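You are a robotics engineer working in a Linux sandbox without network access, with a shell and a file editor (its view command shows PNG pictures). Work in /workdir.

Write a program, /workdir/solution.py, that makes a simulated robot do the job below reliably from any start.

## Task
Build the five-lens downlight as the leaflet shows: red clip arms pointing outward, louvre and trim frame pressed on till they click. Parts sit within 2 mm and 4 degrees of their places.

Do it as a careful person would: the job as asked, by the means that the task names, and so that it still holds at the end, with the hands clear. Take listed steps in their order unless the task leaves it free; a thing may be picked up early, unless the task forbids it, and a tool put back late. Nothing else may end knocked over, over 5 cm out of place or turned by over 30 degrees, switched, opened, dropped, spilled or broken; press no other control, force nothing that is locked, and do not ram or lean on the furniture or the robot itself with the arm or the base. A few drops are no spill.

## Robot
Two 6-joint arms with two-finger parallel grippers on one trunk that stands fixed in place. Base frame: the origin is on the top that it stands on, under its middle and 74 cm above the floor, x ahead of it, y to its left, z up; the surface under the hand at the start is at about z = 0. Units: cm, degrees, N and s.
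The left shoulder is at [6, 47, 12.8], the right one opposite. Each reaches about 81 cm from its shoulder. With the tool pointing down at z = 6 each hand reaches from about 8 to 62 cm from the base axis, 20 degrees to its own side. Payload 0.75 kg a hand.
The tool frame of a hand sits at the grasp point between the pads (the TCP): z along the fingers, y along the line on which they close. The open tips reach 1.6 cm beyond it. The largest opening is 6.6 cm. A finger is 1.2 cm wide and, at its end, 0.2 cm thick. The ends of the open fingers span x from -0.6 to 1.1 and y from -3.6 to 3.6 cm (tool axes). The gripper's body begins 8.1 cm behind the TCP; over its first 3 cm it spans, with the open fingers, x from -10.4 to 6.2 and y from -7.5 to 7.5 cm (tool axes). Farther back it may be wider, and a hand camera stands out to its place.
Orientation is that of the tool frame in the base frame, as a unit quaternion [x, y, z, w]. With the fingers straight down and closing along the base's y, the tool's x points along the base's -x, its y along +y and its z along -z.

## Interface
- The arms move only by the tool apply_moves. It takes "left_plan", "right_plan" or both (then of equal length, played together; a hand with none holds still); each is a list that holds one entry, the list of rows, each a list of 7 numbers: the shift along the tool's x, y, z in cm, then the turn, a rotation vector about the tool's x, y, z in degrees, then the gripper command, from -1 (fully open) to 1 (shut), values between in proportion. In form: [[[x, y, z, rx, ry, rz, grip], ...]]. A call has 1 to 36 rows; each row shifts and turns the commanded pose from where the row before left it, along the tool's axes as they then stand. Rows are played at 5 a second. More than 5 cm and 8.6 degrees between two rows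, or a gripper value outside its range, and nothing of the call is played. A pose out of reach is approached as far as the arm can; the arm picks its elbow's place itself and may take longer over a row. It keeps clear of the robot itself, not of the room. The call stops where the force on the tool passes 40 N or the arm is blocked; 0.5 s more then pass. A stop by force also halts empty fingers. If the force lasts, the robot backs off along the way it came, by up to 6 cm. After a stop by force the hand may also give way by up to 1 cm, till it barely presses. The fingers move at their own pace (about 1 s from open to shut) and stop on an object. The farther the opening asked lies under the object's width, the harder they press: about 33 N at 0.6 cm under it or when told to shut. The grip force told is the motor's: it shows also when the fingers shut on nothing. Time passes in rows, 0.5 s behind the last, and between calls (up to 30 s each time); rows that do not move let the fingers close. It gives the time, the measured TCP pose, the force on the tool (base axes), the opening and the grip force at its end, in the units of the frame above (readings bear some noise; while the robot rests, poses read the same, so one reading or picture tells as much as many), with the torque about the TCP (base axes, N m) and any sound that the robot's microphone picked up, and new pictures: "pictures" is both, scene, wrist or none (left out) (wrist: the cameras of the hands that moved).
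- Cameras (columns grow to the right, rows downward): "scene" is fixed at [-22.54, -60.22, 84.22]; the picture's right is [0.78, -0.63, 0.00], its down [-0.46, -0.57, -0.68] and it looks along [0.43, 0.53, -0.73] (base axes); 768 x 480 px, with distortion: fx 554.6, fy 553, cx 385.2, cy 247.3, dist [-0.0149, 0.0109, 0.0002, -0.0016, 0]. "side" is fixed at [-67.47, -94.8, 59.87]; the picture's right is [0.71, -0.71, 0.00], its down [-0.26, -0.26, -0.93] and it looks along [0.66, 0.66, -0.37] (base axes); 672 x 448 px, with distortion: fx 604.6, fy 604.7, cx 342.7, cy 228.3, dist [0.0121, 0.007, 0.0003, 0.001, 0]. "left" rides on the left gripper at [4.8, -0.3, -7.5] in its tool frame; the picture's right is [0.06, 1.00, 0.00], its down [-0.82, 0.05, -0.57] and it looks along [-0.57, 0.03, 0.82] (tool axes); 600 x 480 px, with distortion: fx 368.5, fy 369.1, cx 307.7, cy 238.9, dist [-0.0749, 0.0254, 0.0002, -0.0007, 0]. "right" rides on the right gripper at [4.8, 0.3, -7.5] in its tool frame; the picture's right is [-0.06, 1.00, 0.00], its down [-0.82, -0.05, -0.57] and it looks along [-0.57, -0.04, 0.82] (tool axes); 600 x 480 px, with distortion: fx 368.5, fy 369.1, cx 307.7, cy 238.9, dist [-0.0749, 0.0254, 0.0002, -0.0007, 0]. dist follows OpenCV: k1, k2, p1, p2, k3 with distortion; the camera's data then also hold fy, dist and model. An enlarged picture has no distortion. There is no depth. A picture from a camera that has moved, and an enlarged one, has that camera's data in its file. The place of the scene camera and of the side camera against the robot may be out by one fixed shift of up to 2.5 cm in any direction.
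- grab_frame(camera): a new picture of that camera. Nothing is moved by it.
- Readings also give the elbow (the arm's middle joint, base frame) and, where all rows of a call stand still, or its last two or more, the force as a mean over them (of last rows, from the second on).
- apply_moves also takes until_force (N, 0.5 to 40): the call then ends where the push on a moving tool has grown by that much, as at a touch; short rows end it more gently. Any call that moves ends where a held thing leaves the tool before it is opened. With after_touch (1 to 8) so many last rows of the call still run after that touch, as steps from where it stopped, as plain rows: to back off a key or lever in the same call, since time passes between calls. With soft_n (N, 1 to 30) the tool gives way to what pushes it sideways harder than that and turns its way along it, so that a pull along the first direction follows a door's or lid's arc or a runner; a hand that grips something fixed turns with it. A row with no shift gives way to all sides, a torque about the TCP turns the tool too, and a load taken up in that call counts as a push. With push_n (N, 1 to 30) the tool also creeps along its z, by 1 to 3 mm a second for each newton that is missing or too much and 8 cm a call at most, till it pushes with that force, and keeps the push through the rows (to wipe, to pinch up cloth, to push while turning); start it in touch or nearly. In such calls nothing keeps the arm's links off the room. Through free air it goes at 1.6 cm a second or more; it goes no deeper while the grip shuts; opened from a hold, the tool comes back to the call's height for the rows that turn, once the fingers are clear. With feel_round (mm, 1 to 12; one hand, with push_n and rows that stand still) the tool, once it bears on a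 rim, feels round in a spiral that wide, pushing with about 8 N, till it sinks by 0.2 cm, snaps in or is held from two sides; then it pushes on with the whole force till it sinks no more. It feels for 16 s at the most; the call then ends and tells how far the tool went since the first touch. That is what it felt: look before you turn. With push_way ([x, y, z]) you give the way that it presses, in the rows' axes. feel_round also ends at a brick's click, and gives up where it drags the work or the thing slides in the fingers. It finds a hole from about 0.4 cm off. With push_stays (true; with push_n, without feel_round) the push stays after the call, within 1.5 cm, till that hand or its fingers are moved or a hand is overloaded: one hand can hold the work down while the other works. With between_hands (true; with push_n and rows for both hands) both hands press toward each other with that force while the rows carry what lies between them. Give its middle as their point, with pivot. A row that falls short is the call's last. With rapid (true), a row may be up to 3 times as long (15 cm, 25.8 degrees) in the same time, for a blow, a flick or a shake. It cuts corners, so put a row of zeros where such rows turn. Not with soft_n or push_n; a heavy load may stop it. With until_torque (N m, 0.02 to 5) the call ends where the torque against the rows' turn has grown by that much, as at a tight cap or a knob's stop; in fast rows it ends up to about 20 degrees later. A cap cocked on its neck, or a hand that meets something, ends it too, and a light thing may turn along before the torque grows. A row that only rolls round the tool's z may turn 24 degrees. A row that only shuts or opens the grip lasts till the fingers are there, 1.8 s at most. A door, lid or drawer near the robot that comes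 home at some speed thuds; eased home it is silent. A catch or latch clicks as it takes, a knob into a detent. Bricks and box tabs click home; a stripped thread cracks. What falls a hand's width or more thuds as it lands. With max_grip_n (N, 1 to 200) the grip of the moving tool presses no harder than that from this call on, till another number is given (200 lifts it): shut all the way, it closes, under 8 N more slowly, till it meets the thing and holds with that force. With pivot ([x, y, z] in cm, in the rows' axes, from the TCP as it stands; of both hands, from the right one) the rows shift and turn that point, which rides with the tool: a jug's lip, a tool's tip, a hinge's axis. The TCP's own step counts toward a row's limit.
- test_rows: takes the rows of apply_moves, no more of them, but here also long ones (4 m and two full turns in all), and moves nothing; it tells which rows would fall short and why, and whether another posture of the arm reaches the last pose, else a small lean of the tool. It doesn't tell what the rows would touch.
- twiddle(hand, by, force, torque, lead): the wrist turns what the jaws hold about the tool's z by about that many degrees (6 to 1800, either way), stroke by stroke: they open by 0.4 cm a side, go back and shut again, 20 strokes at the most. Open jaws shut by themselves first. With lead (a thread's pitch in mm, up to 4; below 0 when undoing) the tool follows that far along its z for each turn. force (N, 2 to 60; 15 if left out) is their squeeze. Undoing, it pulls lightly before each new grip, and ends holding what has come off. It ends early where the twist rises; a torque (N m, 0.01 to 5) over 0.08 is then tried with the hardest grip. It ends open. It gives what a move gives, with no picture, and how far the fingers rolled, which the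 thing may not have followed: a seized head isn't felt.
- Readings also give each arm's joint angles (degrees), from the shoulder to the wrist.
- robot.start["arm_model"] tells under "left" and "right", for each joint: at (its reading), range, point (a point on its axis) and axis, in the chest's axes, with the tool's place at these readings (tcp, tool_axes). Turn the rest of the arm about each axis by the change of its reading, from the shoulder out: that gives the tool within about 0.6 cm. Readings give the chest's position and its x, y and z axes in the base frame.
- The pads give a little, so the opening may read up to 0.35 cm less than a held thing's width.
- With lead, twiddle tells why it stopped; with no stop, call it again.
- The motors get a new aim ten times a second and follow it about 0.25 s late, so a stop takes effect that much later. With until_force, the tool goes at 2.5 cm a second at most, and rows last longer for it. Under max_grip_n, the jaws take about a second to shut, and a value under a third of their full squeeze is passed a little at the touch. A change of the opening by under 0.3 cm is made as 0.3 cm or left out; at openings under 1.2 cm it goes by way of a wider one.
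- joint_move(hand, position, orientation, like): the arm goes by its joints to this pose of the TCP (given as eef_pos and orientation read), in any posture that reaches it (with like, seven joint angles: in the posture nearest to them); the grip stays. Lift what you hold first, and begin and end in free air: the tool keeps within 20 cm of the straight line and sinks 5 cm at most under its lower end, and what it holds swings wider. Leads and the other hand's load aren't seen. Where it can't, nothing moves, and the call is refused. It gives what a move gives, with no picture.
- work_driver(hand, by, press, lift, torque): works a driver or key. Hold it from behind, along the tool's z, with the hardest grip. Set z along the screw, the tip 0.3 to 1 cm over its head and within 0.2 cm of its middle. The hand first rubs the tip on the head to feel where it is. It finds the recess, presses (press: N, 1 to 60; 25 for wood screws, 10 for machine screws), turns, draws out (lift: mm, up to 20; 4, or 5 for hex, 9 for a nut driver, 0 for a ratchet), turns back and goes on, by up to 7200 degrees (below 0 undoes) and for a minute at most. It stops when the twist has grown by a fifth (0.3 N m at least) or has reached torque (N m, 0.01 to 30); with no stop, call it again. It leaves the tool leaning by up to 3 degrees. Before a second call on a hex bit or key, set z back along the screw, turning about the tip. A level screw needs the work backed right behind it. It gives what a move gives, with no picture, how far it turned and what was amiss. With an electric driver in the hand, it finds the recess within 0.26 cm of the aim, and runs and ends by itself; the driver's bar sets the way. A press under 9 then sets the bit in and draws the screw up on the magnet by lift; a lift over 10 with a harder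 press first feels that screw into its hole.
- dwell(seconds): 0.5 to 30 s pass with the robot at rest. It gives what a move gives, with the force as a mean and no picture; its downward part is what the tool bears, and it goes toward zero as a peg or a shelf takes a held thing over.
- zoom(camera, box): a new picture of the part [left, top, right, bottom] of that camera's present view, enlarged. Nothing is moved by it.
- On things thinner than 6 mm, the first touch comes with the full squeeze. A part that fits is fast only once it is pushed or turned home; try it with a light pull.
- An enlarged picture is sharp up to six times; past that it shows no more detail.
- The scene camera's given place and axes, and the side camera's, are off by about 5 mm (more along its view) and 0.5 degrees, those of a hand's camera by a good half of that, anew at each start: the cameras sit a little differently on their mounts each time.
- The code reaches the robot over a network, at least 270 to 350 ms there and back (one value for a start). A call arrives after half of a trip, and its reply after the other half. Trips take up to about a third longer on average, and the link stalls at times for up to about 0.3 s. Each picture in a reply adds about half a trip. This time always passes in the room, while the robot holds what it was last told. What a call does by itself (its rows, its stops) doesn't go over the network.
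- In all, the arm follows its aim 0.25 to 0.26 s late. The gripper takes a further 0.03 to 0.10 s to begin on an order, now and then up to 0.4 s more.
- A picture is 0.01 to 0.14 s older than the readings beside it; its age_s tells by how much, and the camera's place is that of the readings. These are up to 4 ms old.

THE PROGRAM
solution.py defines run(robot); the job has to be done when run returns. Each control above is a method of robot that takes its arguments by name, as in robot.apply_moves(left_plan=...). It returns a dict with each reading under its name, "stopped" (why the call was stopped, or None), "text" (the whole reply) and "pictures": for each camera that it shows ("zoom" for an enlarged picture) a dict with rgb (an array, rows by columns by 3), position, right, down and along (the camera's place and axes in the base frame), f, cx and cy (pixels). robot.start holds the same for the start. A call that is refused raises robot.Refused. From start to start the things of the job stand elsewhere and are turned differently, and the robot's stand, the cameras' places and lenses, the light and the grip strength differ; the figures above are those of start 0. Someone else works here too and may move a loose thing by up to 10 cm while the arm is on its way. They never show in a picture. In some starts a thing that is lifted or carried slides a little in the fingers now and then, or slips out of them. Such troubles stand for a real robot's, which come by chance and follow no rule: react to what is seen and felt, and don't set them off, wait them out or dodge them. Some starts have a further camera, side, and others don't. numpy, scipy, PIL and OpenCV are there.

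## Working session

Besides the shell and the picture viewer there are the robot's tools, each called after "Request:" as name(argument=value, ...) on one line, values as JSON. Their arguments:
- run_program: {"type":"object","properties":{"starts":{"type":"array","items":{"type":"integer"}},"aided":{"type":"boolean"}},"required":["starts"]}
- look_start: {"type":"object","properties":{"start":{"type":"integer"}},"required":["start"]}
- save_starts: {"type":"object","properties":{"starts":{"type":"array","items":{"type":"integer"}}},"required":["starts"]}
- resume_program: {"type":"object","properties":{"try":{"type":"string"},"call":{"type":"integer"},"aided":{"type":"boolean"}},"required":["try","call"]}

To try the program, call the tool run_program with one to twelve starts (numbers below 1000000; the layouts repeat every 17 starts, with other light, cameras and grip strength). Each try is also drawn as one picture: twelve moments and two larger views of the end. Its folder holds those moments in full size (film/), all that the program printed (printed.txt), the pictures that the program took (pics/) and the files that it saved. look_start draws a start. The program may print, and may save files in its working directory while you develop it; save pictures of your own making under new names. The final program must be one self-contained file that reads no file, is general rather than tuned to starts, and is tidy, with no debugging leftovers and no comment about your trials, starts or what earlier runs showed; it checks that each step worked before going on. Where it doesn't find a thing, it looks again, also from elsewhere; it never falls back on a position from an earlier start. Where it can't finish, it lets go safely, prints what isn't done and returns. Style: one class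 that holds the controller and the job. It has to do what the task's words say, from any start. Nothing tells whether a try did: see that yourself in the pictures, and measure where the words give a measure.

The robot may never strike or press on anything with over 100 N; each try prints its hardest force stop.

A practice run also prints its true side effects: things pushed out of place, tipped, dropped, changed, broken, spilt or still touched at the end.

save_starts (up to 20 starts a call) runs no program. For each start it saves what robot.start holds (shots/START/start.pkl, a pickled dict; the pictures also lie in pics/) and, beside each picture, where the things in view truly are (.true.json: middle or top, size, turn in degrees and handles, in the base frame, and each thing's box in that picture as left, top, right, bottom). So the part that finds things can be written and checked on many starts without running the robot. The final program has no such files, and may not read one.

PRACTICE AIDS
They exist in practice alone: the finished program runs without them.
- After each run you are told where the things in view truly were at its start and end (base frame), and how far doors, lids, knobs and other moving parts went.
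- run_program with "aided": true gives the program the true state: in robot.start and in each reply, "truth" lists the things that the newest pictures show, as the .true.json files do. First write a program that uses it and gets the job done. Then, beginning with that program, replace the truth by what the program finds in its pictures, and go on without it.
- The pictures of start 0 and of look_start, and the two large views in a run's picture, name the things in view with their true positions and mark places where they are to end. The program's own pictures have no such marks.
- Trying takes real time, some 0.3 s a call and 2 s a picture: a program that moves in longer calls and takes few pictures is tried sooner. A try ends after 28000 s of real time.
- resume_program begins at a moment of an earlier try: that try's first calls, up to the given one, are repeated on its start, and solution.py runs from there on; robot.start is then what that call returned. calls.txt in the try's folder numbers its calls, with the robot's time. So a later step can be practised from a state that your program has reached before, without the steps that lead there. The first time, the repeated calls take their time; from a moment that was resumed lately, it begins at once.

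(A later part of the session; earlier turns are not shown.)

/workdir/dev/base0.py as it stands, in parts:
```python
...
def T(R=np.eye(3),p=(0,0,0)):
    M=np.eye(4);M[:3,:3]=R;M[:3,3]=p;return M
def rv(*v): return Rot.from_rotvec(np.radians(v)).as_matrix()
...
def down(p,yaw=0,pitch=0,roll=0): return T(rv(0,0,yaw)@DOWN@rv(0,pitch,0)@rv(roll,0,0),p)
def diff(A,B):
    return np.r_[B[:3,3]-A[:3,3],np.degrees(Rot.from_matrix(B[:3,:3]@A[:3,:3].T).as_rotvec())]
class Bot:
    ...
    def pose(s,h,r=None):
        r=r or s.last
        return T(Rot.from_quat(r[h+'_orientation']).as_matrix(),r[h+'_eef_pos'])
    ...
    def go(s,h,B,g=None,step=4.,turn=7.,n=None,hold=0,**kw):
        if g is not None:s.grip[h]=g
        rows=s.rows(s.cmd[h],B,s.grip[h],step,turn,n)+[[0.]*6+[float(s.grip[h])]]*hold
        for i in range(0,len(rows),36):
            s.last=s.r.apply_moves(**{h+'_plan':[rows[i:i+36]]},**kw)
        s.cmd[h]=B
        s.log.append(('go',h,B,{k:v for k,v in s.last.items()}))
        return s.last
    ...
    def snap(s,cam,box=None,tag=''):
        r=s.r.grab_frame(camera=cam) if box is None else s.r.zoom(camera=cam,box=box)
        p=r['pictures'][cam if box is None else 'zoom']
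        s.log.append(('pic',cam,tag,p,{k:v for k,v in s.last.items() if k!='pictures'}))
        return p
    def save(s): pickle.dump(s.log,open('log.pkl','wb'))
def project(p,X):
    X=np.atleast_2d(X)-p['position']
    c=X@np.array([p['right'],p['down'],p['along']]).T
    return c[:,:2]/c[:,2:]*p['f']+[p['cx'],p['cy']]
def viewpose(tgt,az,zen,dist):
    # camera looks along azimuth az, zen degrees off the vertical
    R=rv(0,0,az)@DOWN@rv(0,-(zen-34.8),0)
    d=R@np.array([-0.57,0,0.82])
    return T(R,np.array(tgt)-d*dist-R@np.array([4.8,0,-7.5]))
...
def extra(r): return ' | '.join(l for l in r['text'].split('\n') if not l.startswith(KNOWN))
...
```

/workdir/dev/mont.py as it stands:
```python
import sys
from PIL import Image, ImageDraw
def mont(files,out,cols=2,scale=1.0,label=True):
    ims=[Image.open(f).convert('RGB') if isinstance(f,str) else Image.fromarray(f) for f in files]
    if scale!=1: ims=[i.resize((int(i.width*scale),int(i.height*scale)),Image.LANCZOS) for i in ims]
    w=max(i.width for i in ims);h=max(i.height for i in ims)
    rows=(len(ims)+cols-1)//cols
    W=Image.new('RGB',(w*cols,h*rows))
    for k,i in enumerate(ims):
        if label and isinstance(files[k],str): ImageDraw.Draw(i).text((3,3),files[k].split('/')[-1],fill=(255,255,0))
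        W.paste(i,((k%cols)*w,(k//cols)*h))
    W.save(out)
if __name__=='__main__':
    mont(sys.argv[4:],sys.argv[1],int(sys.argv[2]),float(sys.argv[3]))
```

View /workdir/v/a.png

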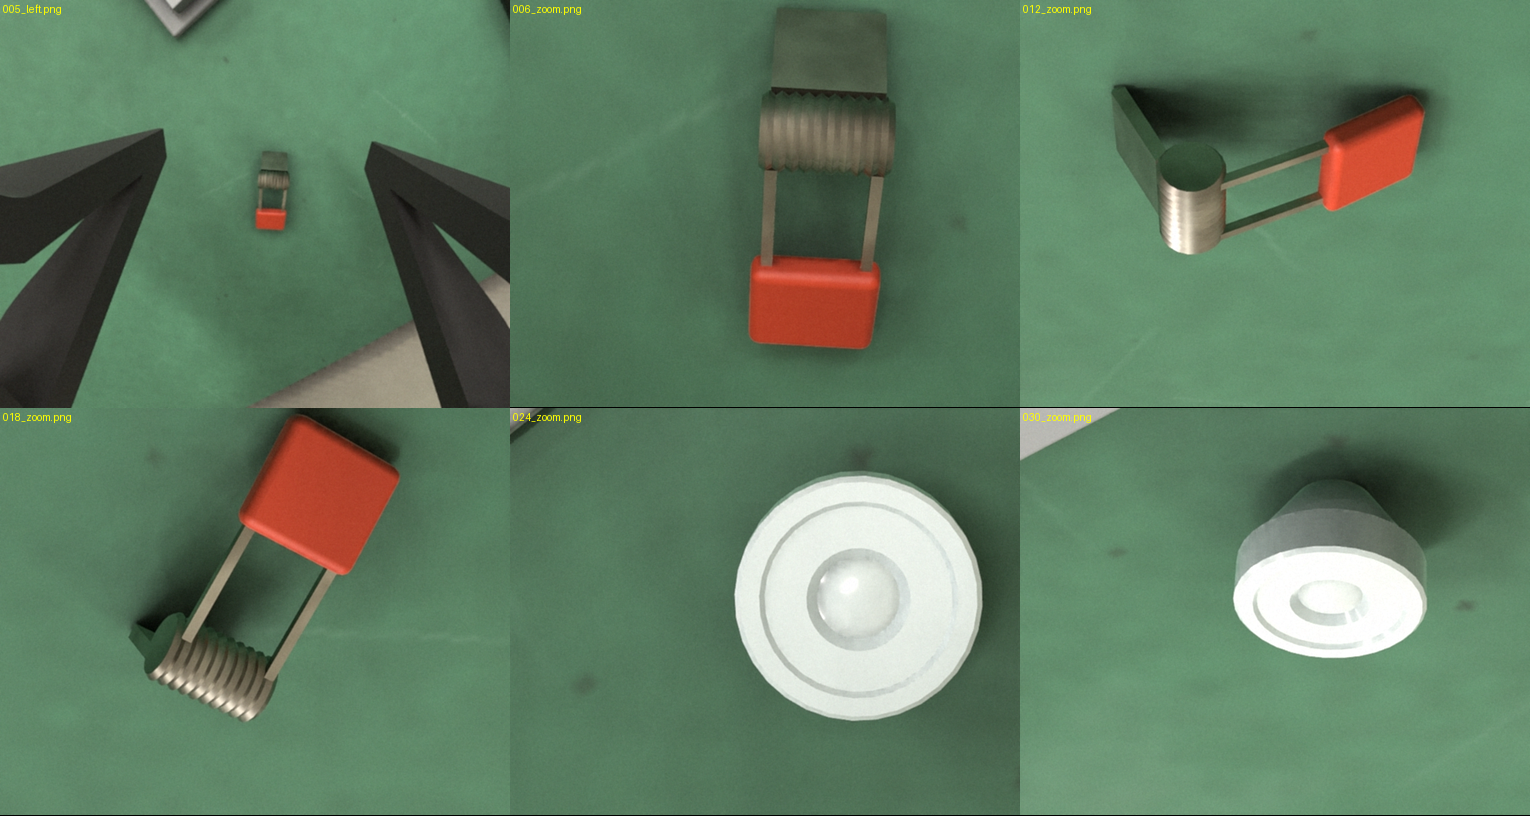

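```bash
cd /workdir; cat > dev/ortho.py <<'E'
import pickle,cv2,numpy as np,json,sys
sys.path.insert(0,'dev')
from mont import mont
def proj(p,X):
    c=(X-p['position'])@np.array([p['right'],p['down'],p['along']]).T
    x=c[...,0]/c[...,2];y=c[...,1]/c[...,2]
    k=p.get('dist',np.zeros(5));r2=x*x+y*y;f=1+k[0]*r2+k[1]*r2*r2
    return np.stack([(x*f+2*k[2]*x*y+k[3]*(r2+2*x*x))*p['f']+p['cx'],(y*f+k[2]*(r2+2*y*y)+2*k[3]*x*y)*p.get('fy',p['f'])+p['cy']],-1)
if __name__=='__main__':
    ims=[]
    for s in range(17):
        d=pickle.load(open(f'shots/{s}/start.pkl','rb'));p=d['pictures']['scene']
        k=2.4
        xs=80-np.arange(int(110*k))/k;ys=80-np.arange(int(140*k))/k
        X=np.stack([*np.meshgrid(xs,ys,indexing='ij'),np.zeros((len(xs),len(ys)))],-1)
        uv=proj(p,X).astype(np.float32)
        im=cv2.remap(p['rgb'],uv[...,0],uv[...,1],cv2.INTER_LINEAR)
        for y in(60,70):cv2.line(im,(int((80-y)*k),0),(int((80-y)*k),400),(255,255,0),1)
        for x in(0,60):cv2.line(im,(0,int((80-x)*k)),(400,int((80-x)*k)),(255,255,0),1)
        cv2.putText(im,str(s),(300,20),0,0.6,(255,0,0),2)
        ims.append(im)
        print(s,list(d['pictures']),p['position'],round(p['f']),d['left_eef_pos'],d['right_eef_pos'],d['chest position'],d['arm_model']['left']['point'][0],d['pictures']['left']['f'])
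    mont(ims,'v/a.png',5)
E
python3 dev/ortho.py
```

```text
0 ['scene', 'right', 'left', 'side'] [-22.54 -60.22  84.22] 555 [36.9, 36.0, 24.56] [39.45, -47.0, 20.2] [0.0, -0.02, 12.8] [6.0, 47.0, -4.8] 368.5
1 ['scene', 'right', 'left', 'side'] [ -2.5  -54.96  94.12] 552 [32.5, 26.37, 27.91] [34.81, -4.92, 21.38] [0.02, 0.01, 12.78] [6.0, 47.0, -4.8] 368.5
2 ['scene', 'right', 'left', 'side'] [-48.94 -89.28  91.62] 648 [33.82, 45.05, 28.09] [39.45, -47.07, 20.21] [-0.0, -0.0, 12.78] [6.0, 47.0, -4.8] 368.5
3 ['scene', 'right', 'left', 'side'] [ 11.19 -64.39  82.14] 505 [36.66, 40.8, 27.06] [39.47, -46.94, 20.21] [0.0, 0.01, 12.81] [6.0, 47.0, -4.8] 368.5
4 ['scene', 'right', 'left', 'side'] [-26.8  -63.27  68.69] 580 [31.77, 45.09, 27.0] [39.45, -47.02, 20.23] [0.0, 0.02, 12.81] [6.0, 47.0, -4.8] 368.5
5 ['scene', 'right', 'left', 'side'] [ -3.92 -57.29  95.84] 576 [34.83, 42.94, 26.11] [39.5, -47.02, 20.22] [-0.01, -0.01, 12.81] [6.0, 47.0, -4.8] 368.5
6 ['scene', 'right', 'left', 'side'] [-19.47 -58.58  62.97] 619 [28.71, 20.78, 28.12] [34.47, -6.7, 21.38] [-0.02, -0.01, 12.79] [6.0, 47.0, -4.8] 368.5
7 ['scene', 'right', 'left', 'side'] [-14.92  40.99  87.89] 488 [34.07, 40.36, 24.54] [28.73, -0.01, 21.69] [0.0, -0.02, 12.8] [6.0, 47.0, -4.8] 368.5
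8 ['scene', 'right', 'left', 'side'] [  4.92 -65.51  86.47] 593 [30.66, 37.77, 32.5] [39.5, -46.98, 20.21] [0.01, -0.0, 12.8] [6.0, 47.0, -4.8] 368.5
9 ['scene', 'right', 'left', 'side'] [-15.93  -7.19 101.49] 495 [29.04, 20.28, 29.0] [34.78, -4.65, 21.39] [0.01, -0.0, 12.79] [6.0, 47.0, -4.8] 368.5
10 ['scene', 'right', 'left', 'side'] [ -4.84 -49.06  84.  ] 532 [32.09, 14.78, 24.78] [31.65, -15.67, 27.4] [0.01, 0.0, 12.78] [6.0, 47.0, -4.8] 368.5
11 ['scene', 'right', 'left', 'side'] [-10.58 -56.97  92.64] 543 [30.64, 43.91, 25.9] [39.45, -46.97, 20.2] [0.01, 0.01, 12.78] [6.0, 47.0, -4.8] 368.5
12 ['scene', 'right', 'left', 'side'] [-22.89 -48.41  87.64] 648 [33.42, 11.17, 21.5] [35.36, -22.18, 21.64] [0.01, -0.01, 12.8] [6.0, 47.0, -4.8] 368.5
13 ['scene', 'right', 'left', 'side'] [-13.63 -61.78 118.72] 648 [38.4, 33.67, 24.1] [34.53, -6.35, 21.36] [-0.0, 0.0, 12.81] [6.0, 47.0, -4.8] 368.5
14 ['scene', 'right', 'left', 'side'] [-39.87 -98.96  79.19] 648 [36.92, 19.42, 21.54] [28.35, -4.28, 21.43] [-0.01, 0.03, 12.81] [6.0, 47.0, -4.8] 368.5
15 ['scene', 'right', 'left', 'side'] [ -2.68 -49.6   83.65] 483 [29.46, 29.78, 31.84] [28.68, -0.91, 21.38] [0.0, -0.01, 12.8] [6.0, 47.0, -4.8] 368.5
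16 ['scene', 'right', 'left', 'side'] [-15.9  -65.35 122.68] 648 [37.49, 36.25, 27.19] [28.69, 0.35, 21.25] [-0.0, -0.01, 12.8] [6.0, 47.0, -4.8] 368.5
```

View /workdir/v/a.png

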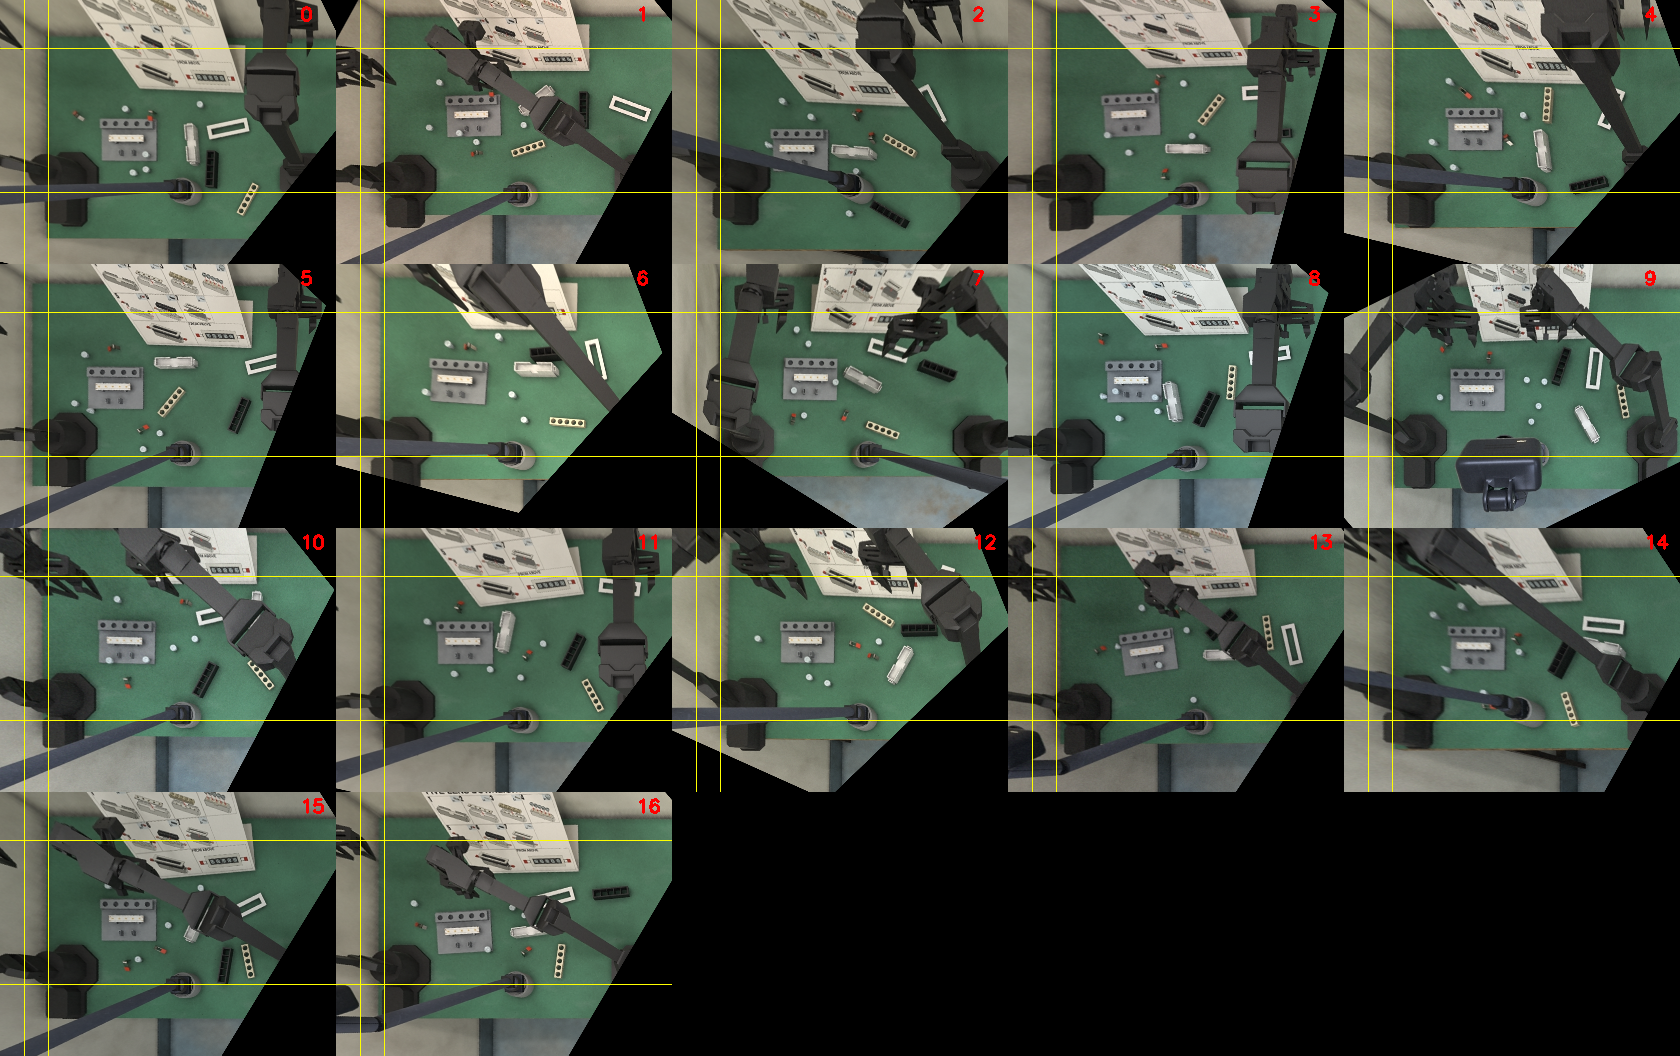

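```bash
cd /workdir; cat >> dev/base0.py <<'E'
def Rx(a): return rv(a,0,0)
def Ry(a): return rv(0,a,0)
def Rz(a): return rv(0,0,a)
CT=np.array([[0,0,1.],[0,1,0],[-1,0,0]])
SH={'left':np.array([6,47,12.8]),'right':np.array([6,-47,12.8])}
def fk(h,a):
    R=Rz(a[0])@Ry(a[1]);e=SH[h]+R@[6,0,30];R=R@Ry(a[2]);w=e+R@[30,0,0]
    R=R@Rx(a[3])@Ry(a[4])@Rx(a[5])@CT
    return T(R,w+R[:,2]*19.97)
def ik(h,P):
    w=P[:3,3]-19.97*P[:3,2]-SH[h];a1=np.degrees(np.arctan2(w[1],w[0]));r=np.hypot(*w[:2]);d=np.hypot(r,w[2]);U=np.hypot(6,30)
    c=(U*U+d*d-900)/(2*U*d)
    if abs(c)>1:return None
    el=np.arctan2(w[2],r)+np.arccos(c);a2=90-np.degrees(el)-np.degrees(np.arctan2(6,30))
    a3=-np.degrees(np.arctan2(w[2]-U*np.sin(el),r-U*np.cos(el)))-a2
    M=(Rz(a1)@Ry(a2+a3)).T@P[:3,:3]@CT.T
    return np.array([a1,a2,a3,*np.degrees([np.arctan2(M[1,0],-M[2,0]),np.arccos(M[0,0]),np.arctan2(M[0,1],M[0,2])])])
def jgo(b,h,P,**kw):
    a0=ik(h,b.cmd[h]);a1=ik(h,P)
    n=int(max(np.abs(a1-a0).max()/3.5,np.abs(a1-a0)[[0,5]].sum()/6,1))+1
    rows=[];A=b.cmd[h]
    for i in range(1,n+1):
        B=fk(h,a0+(a1-a0)*i/n);rows+=b.rows(A,B,b.grip[h],4.9,8.5);A=B
    for i in range(0,len(rows),36):
        b.last=b.r.apply_moves(**{h+'_plan':[rows[i:i+36]]},**kw)
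        if b.last['stopped'] or 'commanded' in b.last['text']:
            print('!!',b.last['stopped'],extra(b.last));b.cmd[h]=b.pose(h);return False
    b.cmd[h]=P;return True
E
cat dev/base0.py > solution.py; cat >> solution.py <<'E'
def run(robot):
    b=Bot(robot)
    print(ik('right',b.pose('right')),robot.start['right_joint angles'],ik('left',b.pose('left')),robot.start['left_joint angles'])
    def views(h,name,tgt,lst,zb=None):
        for az,zen,dist in lst:
            P=viewpose(tgt,az,zen,dist)
            a=ik(h,P)
            if a is None or P[2,3]<5 or a[4]<12: print('skip',name,az,zen,a);continue
            U=b.cmd[h].copy();U[2,3]=max(U[2,3],12);b.go(h,U)
            U=P.copy();U[2,3]=max(U[2,3],12)
            if not jgo(b,h,U): continue
            b.go(h,P,hold=2)
            if extra(b.last):print('   ',extra(b.last))
            p=b.snap(h,tag=name)
            if zb: 
                u,v=np.clip(project(p,tgt)[0],[zb*1.25,zb],[600-zb*1.25,480-zb])
                b.snap(h,[int(u-zb*1.25),int(v-zb),int(u+zb*1.25),int(v+zb)],tag=name)
    L='left';R='right'
    try:
        jgo(b,L,down([36,47,22]))
        views(R,'louvre',[35.7,-9.8,2],[(71,8,23),(50,45,24),(-19,30,21),(130,40,24),(71,75,26)],130)
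        views(R,'trim',[35.2,-23.3,1],[(84,8,25),(40,45,25),(-6,30,22),(70,78,26)],135)
        views(R,'carrier',[22.2,-34.9,1],[(101,10,22),(11,30,20),(-30,40,22),(150,40,22)],130)
        views(R,'body',[12.5,-20.2,2],[(120,8,25),(30,30,22),(75,45,25),(165,40,25),(100,68,28),(210,30,22)],130)
    finally: b.save()
E

```

```text
(no output)
```

Request:
run_program(starts=[9])

```text
start 9: the program ran to its end; ended at 172 s after 93 calls; force stops 0; side effects: none; picture: runs/006_start9/film.png
truly, at the start (base frame, cm): narrow downlight body middle [12.5, -20.2, 1.4], turned 30.0 degrees; wide led board middle [26.5, 24.2, 1.7], turned -90.0 degrees; lens carrier middle [22.2, -34.9, 0.7], turned -169.0 degrees; cone lens middle [23.0, 39.0, 0.8], turned -12.0 degrees; cone lens middle [29.6, -3.0, 0.8], turned -169.0 degrees; cone lens middle [30.2, 4.1, 0.8], turned -143.0 degrees; cone lens middle [13.5, 2.2, 0.8], turned 41.0 degrees; cone lens middle [19.8, -0.7, 0.8], turned -142.0 degrees; spring clip middle [43.5, 37.1, 0.3], turned 128.0 degrees; spring clip middle [39.7, 19.4, 0.3], turned -5.0 degrees; glare louvre middle [35.7, -9.8, 1.3], turned 161.0 degrees; trim frame middle [35.2, -23.3, 0.6], turned -6.0 degrees; leaflet middle [56.4, 1.6, 13.3], turned -88.0 degrees; kitting board middle [26.5, 24.2, 1.0], turned -90.0 degrees
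truly, at the end (base frame, cm): narrow downlight body middle [12.5, -20.2, 1.4], turned 30.0 degrees; wide led board middle [26.5, 24.2, 1.7], turned -90.0 degrees; lens carrier middle [22.2, -34.9, 0.7], turned -169.0 degrees; cone lens middle [23.0, 39.0, 0.8], turned -12.0 degrees; cone lens middle [29.6, -3.0, 0.8], turned -169.0 degrees; cone lens middle [30.2, 4.1, 0.8], turned -143.0 degrees; cone lens middle [13.5, 2.2, 0.8], turned 41.0 degrees; cone lens middle [19.8, -0.7, 0.8], turned -142.0 degrees; spring clip middle [43.5, 37.1, 0.3], turned 128.0 degrees; spring clip middle [39.7, 19.4, 0.3], turned -5.0 degrees; glare louvre middle [35.7, -9.8, 1.3], turned 161.0 degrees; trim frame middle [35.2, -23.3, 0.6], turned -6.0 degrees; kitting board middle [26.5, 24.2, 1.0], turned -90.0 degrees; leaflet middle [56.4, 1.6, 13.3], turned -88.0 degrees
[ 55.8   36.95 -52.79   0.01 107.24  55.34] [55.8, 37.1, 0.0, 37.1, 0.1, 107.2, 55.3] [-49.23   0.58 -12.56   0.01 103.04 -49.  ] [49.2, 0.7, 0.0, 77.3, 0.0, 103.1, 49.0]
skip trim 70 78 [ -14.61   -7.25   62.15   61.72   50.7  -132.29]
    right hand out of reach, approached as far as the arm can: row 1 (row 1: the arm would meet the robot's body; short by 2.1 cm and 0.0 degrees)
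```

```bash
cd /workdir; R=$(ls -d runs/* | tail -1); python3 dev/mont.py v/a.png 5 0.55 $(ls $R/pics/*zoom.png)
```

```text
(no output)
```

View /workdir/v/a.png

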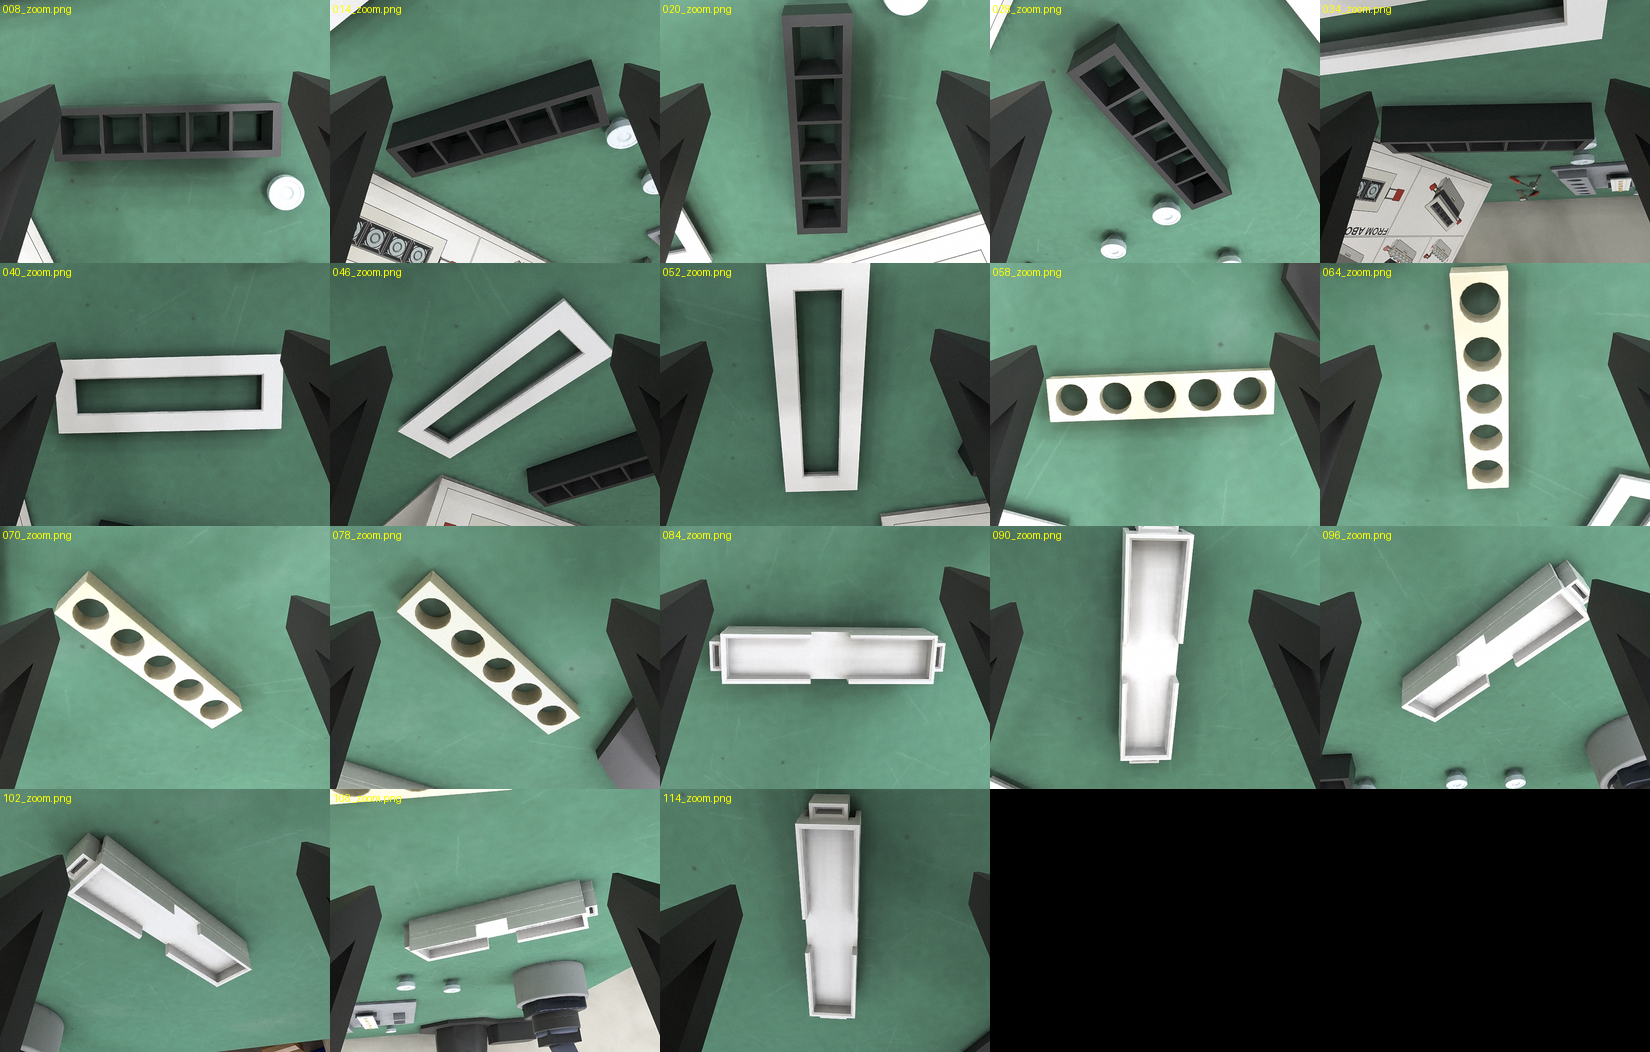

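```bash
cd /workdir; cat > dev/vis0.py <<'E'
import numpy as np, cv2, pickle
from scipy.spatial import ConvexHull
from scipy.spatial.transform import Rotation as Rot
from scipy.ndimage import map_coordinates
import sys; sys.path.insert(0,'/workdir/dev')
from base0 import T,rv,Rx,Ry,Rz,diff
inv=np.linalg.inv
def box(x0,x1,y0,y1,z0,z1): return np.array([[x,y,z] for x in(x0,x1) for y in(y0,y1) for z in(z0,z1)],float)
def ring(r,z,n=24,x=0,y=0):
    a=np.arange(n)*2*np.pi/n; r=r*2/(1+np.cos(np.pi/n))
    return np.c_[x+r*np.cos(a),y+r*np.sin(a),np.full(n,z)]
class Shape:
    def __init__(s,solids,step=0.25,like=None):
        pl=[];st=[];col=[];E=[];s.top=[]
        V=np.vstack([v for v,c in solids]);off=0
        for v,c in solids:
            if like is None:
                H=ConvexHull(v);eq=H.equations
                u,ix,lab=np.unique(np.round(eq,5)+0.,axis=0,return_index=True,return_inverse=True)
                st.append(sum(map(len,pl)));pl.append(eq[ix]);col+= [c]*len(ix)
                for i,(sx,nb) in enumerate(zip(H.simplices,H.neighbors)):
                    for k in range(3):
                        j=nb[k]
                        if j>i and lab[i]!=lab[j]:
                            a,b=np.delete(sx,k);n=max(1,int(round(np.linalg.norm(v[a]-v[b])/step)))
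                            for t in (np.arange(n)+.5)/n: E.append([a+off,b+off,t,*eq[i,:3],*eq[j,:3]])
            off+=len(v)
        if like is None:
            s.planes=np.vstack(pl);s.starts=np.array(st);s.col=np.array(col,float);s.E=np.array(E)
        else: s.E=like.E
        E=s.E;a=V[E[:,0].astype(int)];b=V[E[:,1].astype(int)]
        s.P=a+(b-a)*E[:,2:3];s.D=(b-a)/np.linalg.norm(b-a,axis=1)[:,None];s.N1=E[:,3:6];s.N2=E[:,6:9];s.V=V
    def cast(s,o,d):
        den=d@s.planes[:,:3].T;t=-(s.planes[:,:3]@o+s.planes[:,3])/np.where(np.abs(den)<1e-9,1e-9,den)
        ti=np.where(den<-1e-9,t,-1e9);to=np.where(den>=-1e-9,t,1e9)
        a=np.maximum.reduceat(ti,s.starts,1);b=np.minimum.reduceat(to,s.starts,1)
        a=np.where((a<b)&(a>0),a+np.arange(a.shape[1])*1e-7,1e9);k=a.argmin(1);tt=a[np.arange(len(d)),k]
        own=np.repeat(np.arange(len(s.starts)),np.diff(np.r_[s.starts,len(s.planes)]))
        f=np.where(own[None]==k[:,None],ti,-1e10).argmax(1)
        return tt,f
def campose(p):
    U,_,Vt=np.linalg.svd(np.array([p['right'],p['down'],p['along']]).T)
    return T(U@Vt,p['position'])
def pix(p,c):
    x=c[...,0]/c[...,2];y=c[...,1]/c[...,2]
    k=p.get('dist',np.zeros(5));r2=x*x+y*y;f=1+k[0]*r2+k[1]*r2*r2
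    return np.stack([(x*f+2*k[2]*x*y+k[3]*(r2+2*x*x))*p['f']+p['cx'],(y*f+k[2]*(r2+2*y*y)+2*k[3]*x*y)*p.get('fy',p['f'])+p['cy']],-1)
def app(M,X): return X@M[:3,:3].T+M[:3,3]
GREEN=np.array([90,150,110.])
def edges(p,sh,M,others=(),eps=1.0):
    o=inv(M)[:3,3];v=sh.P-o
    f1=(sh.N1*v).sum(1)<0;f2=(sh.N2*v).sum(1)<0
    i=np.nonzero((f1!=f2)|(f1&((sh.N1*sh.N2).sum(1)<0.85)))[0]
    c=app(M,sh.P[i]);uv=pix(p,c);H,W=p['rgb'].shape[:2]
    ok=(c[:,2]>1)&(uv>4).all(1)&(uv[:,0]<W-5)&(uv[:,1]<H-5);i=i[ok];c=c[ok];uv=uv[ok]
    tg=sh.D[i]@M[:3,:3].T;n3=np.cross(c,tg);sn=np.linalg.norm(n3,axis=1)/np.linalg.norm(c,axis=1);n3/=np.linalg.norm(n3,axis=1)[:,None]
    t2=pix(p,c+tg*1e-3)-uv;n=t2[:,::-1]*[1,-1];n/=np.linalg.norm(n,axis=1)[:,None]
    n*=np.sign(((pix(p,c+n3*1e-3)-uv)*n).sum(1))[:,None]
    e=n3*c[:,2:]/p['f']*eps;d=np.vstack([c+e,c-e]);best=np.full(len(d),1e8);col=np.tile(GREEN,(len(d),1));up=M[:3,2]
    for s2,M2 in [(sh,M),*others]:
        t,f=s2.cast(inv(M2)[:3,3],d@M2[:3,:3]);m=t<best;best[m]=t[m]
        col[m]=s2.col[f[m]]*(0.6+0.4*(s2.planes[f[m],:3]@M2[:3,:3].T@up))[:,None]
    k=len(c);near=np.minimum(best[:k],best[k:]);st=col[:k]-col[k:]
    ok=(np.abs(near-1)<0.02)&(np.linalg.norm(st,axis=1)>6)&(sn>0.2)
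    return i[ok],uv[ok],n[ok],st[ok]
CH=np.array([[1,1,1.],[-3,6,-3],[3,0,-3]])/3
def measure(img,uv,n,st,R):
    s=np.arange(-R-1,R+1.01,0.5);q=(uv[:,None]+n[:,None]*s[None,:,None]).astype(np.float32)
    pr=cv2.remap(img,q[...,0],q[...,1],cv2.INTER_LINEAR,borderMode=cv2.BORDER_REPLICATE)
    g=pr[:,2:]-pr[:,:-2];s=s[1:-1];mag=np.linalg.norm(g,axis=2)
    a=g@CH.T;b=st@CH.T;cos=(a*b[:,None]).sum(2)/(np.linalg.norm(a,axis=2)*np.linalg.norm(b,axis=1)[:,None]+1e-6)
    pk=(mag[:,1:-1]>=mag[:,2:])&(mag[:,1:-1]>mag[:,:-2])&(cos[:,1:-1]>0.1)
    sc=np.where(pk,np.sqrt(mag[:,1:-1])*np.exp(-(s[1:-1]/R)**2),0);j=sc.argmax(1)+1;r=np.arange(len(uv))
    m0,m1,m2=mag[r,j-1],mag[r,j],mag[r,j+1]
    off=s[j]+0.25*np.clip((m0-m2)/(m0-2*m1+m2-1e-9),-1,1)
    return off,np.where(sc.max(1)>0,m1,0)
def coarse(p,sh,M,R=70,rots=(0,),others=()):
    img=cv2.GaussianBlur(p['rgb'].astype(np.float32),(0,0),2.5)@CH.T.astype(np.float32)
    gx=cv2.Sobel(img,-1,1,0)/8;gy=cv2.Sobel(img,-1,0,1)/8;nr=np.sqrt((gx**2+gy**2).sum(2))[...,None]+4;gx/=nr;gy/=nr
    H,W=img.shape[:2];best=(-1,)
    sx,sy=[a.ravel() for a in np.meshgrid(np.arange(-R,R+1,3),np.arange(-R,R+1,3))]
    for a in rots:
        M2=M@T(Rz(a));i,uv,n,st=edges(p,sh,M2,others);k=max(1,len(i)//150);uv,n,st=uv[::k],n[::k],st[::k]
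        b=st@CH.T;b/=np.linalg.norm(b,axis=1)[:,None]
        x=np.clip(np.round(uv[:,0]).astype(int)+sx[:,None],0,W-1);y=np.clip(np.round(uv[:,1]).astype(int)+sy[:,None],0,H-1)
        sc=((gx[y,x]*n[:,:1]+gy[y,x]*n[:,1:])*b).sum(2).mean(1);j=sc.argmax()
        if sc[j]>best[0]:
            c=app(M2,sh.P[i].mean(0));c2=c+np.array([sx[j],sy[j],0])*c[2]/p['f']
            w=np.cross(c,c2)/np.linalg.norm(c)/np.linalg.norm(c2)
            best=(sc[j],T(Rot.from_rotvec(w).as_matrix())@M2)
    return best[1]
def twist(x): return T(Rot.from_rotvec(x[3:]).as_matrix(),x[:3])
def jac(p,M,P,n):
    uv=pix(p,app(M,P));J=[]
    for k in range(6):
        x=np.zeros(6);x[k]=1e-5;J.append(((pix(p,app(M@twist(x),P))-uv)*n).sum(1)/1e-5)
    return np.array(J).T
def fit(p,sh,M,Rs=(12,10,8,6,5,4,3,3,2,2,2),others=()):
    img=cv2.GaussianBlur(p['rgb'].astype(np.float32),(0,0),0.7)
    for R in Rs:
        i,uv,n,st=edges(p,sh,M,others);off,mag=measure(img,uv,n,st,R);J=jac(p,M,sh.P[i],n);x=np.zeros(6)
        for it in range(5):
            r=off-J@x;w=np.clip(mag/25,0,1)/(1+(r/(R/4))**2)**2
            x=np.linalg.solve(J.T@(J*w[:,None])+np.diag([1,1,1,300,300,300])*R,J.T@(w*off))
        M=M@twist(x)
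    return M,(i,uv,n,off,mag,r)
def overlay(p,sh,M,k=2,others=(),crop=True):
    i,uv,n,st=edges(p,sh,M,others);im=cv2.resize(p['rgb'],None,fx=k,fy=k,interpolation=cv2.INTER_CUBIC)
    for u in uv: cv2.circle(im,tuple(int(round(16*v)) for v in(u+.5)*k-.5),16,(255,0,255),-1,cv2.LINE_AA,4)
    if crop:
        a=np.maximum((uv.min(0)-15)*k,0).astype(int);b=((uv.max(0)+15)*k).astype(int);im=im[a[1]:b[1],a[0]:b[0]]
    return im
E
cat > dev/dims.py <<'E'
from vis0 import *
from mont import mont
W=(235,232,225);K=(70,68,68);BE=(235,215,165)
def body(d):
    L,Wd,H=d['L']/2,d['W']/2,d['H'];s=[(box(-L,L,-Wd,Wd,0,d['floor']),(215,212,208))]
    for g in(1,-1):
        s.append((box(g*d['iL']/2,g*L,-Wd,Wd,d['floor'],H),W))
        for k in(1,-1):
            s.append((box(g*d['notch']/2,g*d['iL']/2,k*d['iW']/2,k*Wd,d['floor'],H),W))
            s.append((box(g*d['s0'],g*d['s1'],k*d['sW']/2,k*d['kW']/2,0,d['kH']),W))
        s.append((box(g*L,g*d['s0'],-d['kW']/2,d['kW']/2,0,d['kH']),W))
        s.append((box(g*d['s1'],g*d['kL'],-d['kW']/2,d['kW']/2,0,d['kH']),W))
    return s
def louvre(d):
    L,Wd,H=d['L']/2,d['W']/2,d['H'];s=[]
    for g in(1,-1):
        s.append((box(-L,L,g*d['iW']/2,g*Wd,0,H),K));s.append((box(g*d['iL']/2,g*L,-d['iW']/2,d['iW']/2,d['z1'],H),K))
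        for c in(.5,1.5): s.append((box(g*c*d['p']-d['t']/2,g*c*d['p']+d['t']/2,-d['iW']/2,d['iW']/2,d['z1'],H),K))
    return s
def trim(d):
    L,Wd,H=d['L']/2,d['W']/2,d['H'];s=[]
    for g in(1,-1):
        s.append((box(-L,L,g*d['iW']/2,g*Wd,d['z1'],H),W));s.append((box(g*d['iL']/2,g*L,-d['iW']/2,d['iW']/2,d['z1'],H),W))
    return s
def carrier(d):
    L,Wd,H=d['L']/2,d['W']/2,d['H'];s=[(box(-L,L,-Wd,Wd,0,H),BE)]
    for k in range(-2,3): s.append((np.vstack([ring(d['r'],H-.01,x=k*d['p']),ring(d['r'],H+.002,x=k*d['p'])]),(110,110,80)))
    return s
def board(d):
    L,Wd,H=d['L']/2,d['W']/2,d['H'];s=[(box(-L,L,-Wd,Wd,0,H),W)]
    for k in range(-2,3): s.append((np.vstack([ring(d['r'],H,12,x=k*d['p']),ring(d['r'],d['h'],12,x=k*d['p'])]),(240,180,40)))
    return s
def calib(fn,d,free,views,its=5,out='v/a.png',cols=2,k=1.3,step=0.15):
    Ms=[]
    sh=Shape(fn(d),step)
    for p,Wp in views:
        M=coarse(p,sh,inv(campose(p))@Wp,rots=(-6,-3,0,3,6),R=120);M,info=fit(p,sh,M);Ms.append(M)
    for it in range(its):
        sh=Shape(fn(d),step);dP=[(Shape(fn({**d,f:d[f]+1e-4}),like=sh).P-sh.P)/1e-4 for f in free]
        A=[];B=[];Wt=[]
        for v,(p,Wp) in enumerate(views):
            Ms[v],(i,uv,n,off,mag,r)=fit(p,sh,Ms[v],(6,4,3) if it<its-2 else (3,2))
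            img=cv2.GaussianBlur(p['rgb'].astype(np.float32),(0,0),0.7);R=6 if it<its-2 else 2
            i,uv,n,st=edges(p,sh,Ms[v]);off,mag=measure(img,uv,n,st,R)
            J=np.zeros((len(i),len(free)+6*len(views)));J[:,len(free)+6*v:len(free)+6*v+6]=jac(p,Ms[v],sh.P[i],n)
            for j,e in enumerate(dP): J[:,j]=((pix(p,app(Ms[v],sh.P[i]+e[i]*1e-4))-uv)*n).sum(1)/1e-4
            A.append(J);B.append(off);Wt.append(np.clip(mag/25,0,1))
        A=np.vstack(A);B=np.concatenate(B);Wt=np.concatenate(Wt);x=np.zeros(A.shape[1])
        for _ in range(8):
            r=B-A@x;w=Wt/(1+(r/(R/3))**2)**2;Hs=A.T@(A*w[:,None])+np.eye(len(x))*10;x=np.linalg.solve(Hs,A.T@(w*B))
        for j,f in enumerate(free): d[f]+=x[j]
        for v in range(len(views)): Ms[v]=Ms[v]@twist(x[len(free)+6*v:][:6])
    sd=np.sqrt(np.diag(inv(Hs)))*0.5
    print({f:'%.3f+-%.3f'%(d[f],sd[j]) for j,f in enumerate(free)},'med res',np.median(np.abs(r[Wt>.5])))
    sh=Shape(fn(d),0.25)
    mont([overlay(p,sh,M,k) for (p,_),M in zip(views,Ms)],out,cols)
    return Ms
def getviews(run,tag,pos,yaw,zoom=True):
    return [(e[3],T(Rz(yaw),pos)) for e in pickle.load(open(f'runs/{run}/log.pkl','rb')) if e[0]=='pic' and e[2]==tag and ('dist' not in e[3])==zoom]
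if __name__=='__main__':
    r='006_start9'
    def rep(V,Ms):
        for (p,Wp),M in zip(V,Ms): print('    cam err',diff(campose(p),Wp@inv(M)))
    V=getviews(r,'body',[12.5,-20.2,0],30);d=dict(L=14.4,W=3.4,H=2.8,floor=1.9,iL=13.85,iW=2.85,notch=2.6,s0=7.5,s1=7.85,sW=1.6,kW=2.1,kH=2.2,kL=8.1)
    rep(V,calib(body,d,[k for k in d if k!='L'],V,8,'v/a.png',3))
    V=getviews(r,'louvre',[35.7,-9.8,0],161);d=dict(L=14.4,W=3.4,H=2.6,iL=13.5,iW=2.6,p=2.72,t=.2,z1=.8)
    rep(V,calib(louvre,d,[k for k in d if k not in('L','z1')],V,8,'v/b.png',3))
    V=getviews(r,'trim',[35.2,-23.3,0],-6);d=dict(L=16.3,W=5.4,H=1.2,iL=13.5,iW=2.5,z1=1.)
    rep(V,calib(trim,d,[k for k in d if k not in('L','H')],V,8,'v/c.png',3))
    V=getviews(r,'carrier',[22.2,-34.9,0],-169);d=dict(L=13.7,W=2.7,H=1.3,r=.95,p=2.7)
    rep(V,calib(carrier,d,[k for k in d if k!='p'],V,8,'v/d.png',3))
E
time python3 dev/dims.py
```

```text
{'W': '3.413+-0.002', 'H': '2.757+-0.003', 'floor': '1.720+-0.003', 'iL': '13.791+-0.005', 'iW': '2.813+-0.003', 'notch': '2.590+-0.005', 's0': '7.498+-0.004', 's1': '7.755+-0.004', 'sW': '1.379+-0.017', 'kW': '2.066+-0.005', 'kH': '2.056+-0.004', 'kL': '8.076+-0.002'} med res 0.25158040783636937
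    cam err [0.51 0.11 0.18 0.4  0.25 1.71]
    cam err [ 0.44 -0.04  0.46 -0.15  1.1   1.83]
    cam err [ 0.41 -0.29 -0.04  0.33 -0.74  1.65]
    cam err [ 0.6   0.5  -0.02  0.53 -0.56  1.69]
    cam err [ 0.59 -0.24  0.02 -0.88 -1.57  1.38]
    cam err [-0.98 -0.    0.85  2.03 -2.97  1.55]
{'W': '3.410+-0.002', 'H': '2.597+-0.002', 'iL': '13.286+-0.005', 'iW': '2.490+-0.002', 'p': '2.700+-0.001', 't': '0.216+-0.002'} med res 0.09291187124745047
    cam err [-0.19 -1.39 -0.06  3.4  -0.83  1.37]
    cam err [ 0.01 -0.37 -0.04  0.26 -0.67  1.5 ]
    cam err [ 0.1  -0.22  0.41  1.04  1.07  1.45]
    cam err [ 0.57  0.03  0.04  0.32 -0.64  1.47]
    cam err [ 0.26 -0.4  -0.32 -0.56 -1.39  0.97]
{'W': '5.382+-0.004', 'iL': '13.348+-0.006', 'iW': '2.496+-0.002', 'z1': '1.193+-0.003'} med res 0.13173026739163612
    cam err [ 0.58  1.15  0.32 -2.7   0.6   1.87]
    cam err [ 0.15  0.52  0.22 -2.31 -0.79  1.65]
    cam err [-0.21 -0.05 -0.02 -0.08 -0.33  1.93]
{'L': '13.689+-0.004', 'W': '2.695+-0.002', 'H': '1.240+-0.005', 'r': '0.976+-0.001'} med res 0.09827324057811777
    cam err [ 0.49 -0.22  0.13  0.5   0.18  1.27]
    cam err [-0.26 -0.27  0.01  0.38 -0.51  1.26]
    cam err [-0.48  0.19  0.05  0.41 -0.17  1.3 ]
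    cam err [ 0.65  0.09  0.05  0.01 -0.7   1.23]
real	0m40.586s
user	0m52.175s
sys	0m1.672s
```

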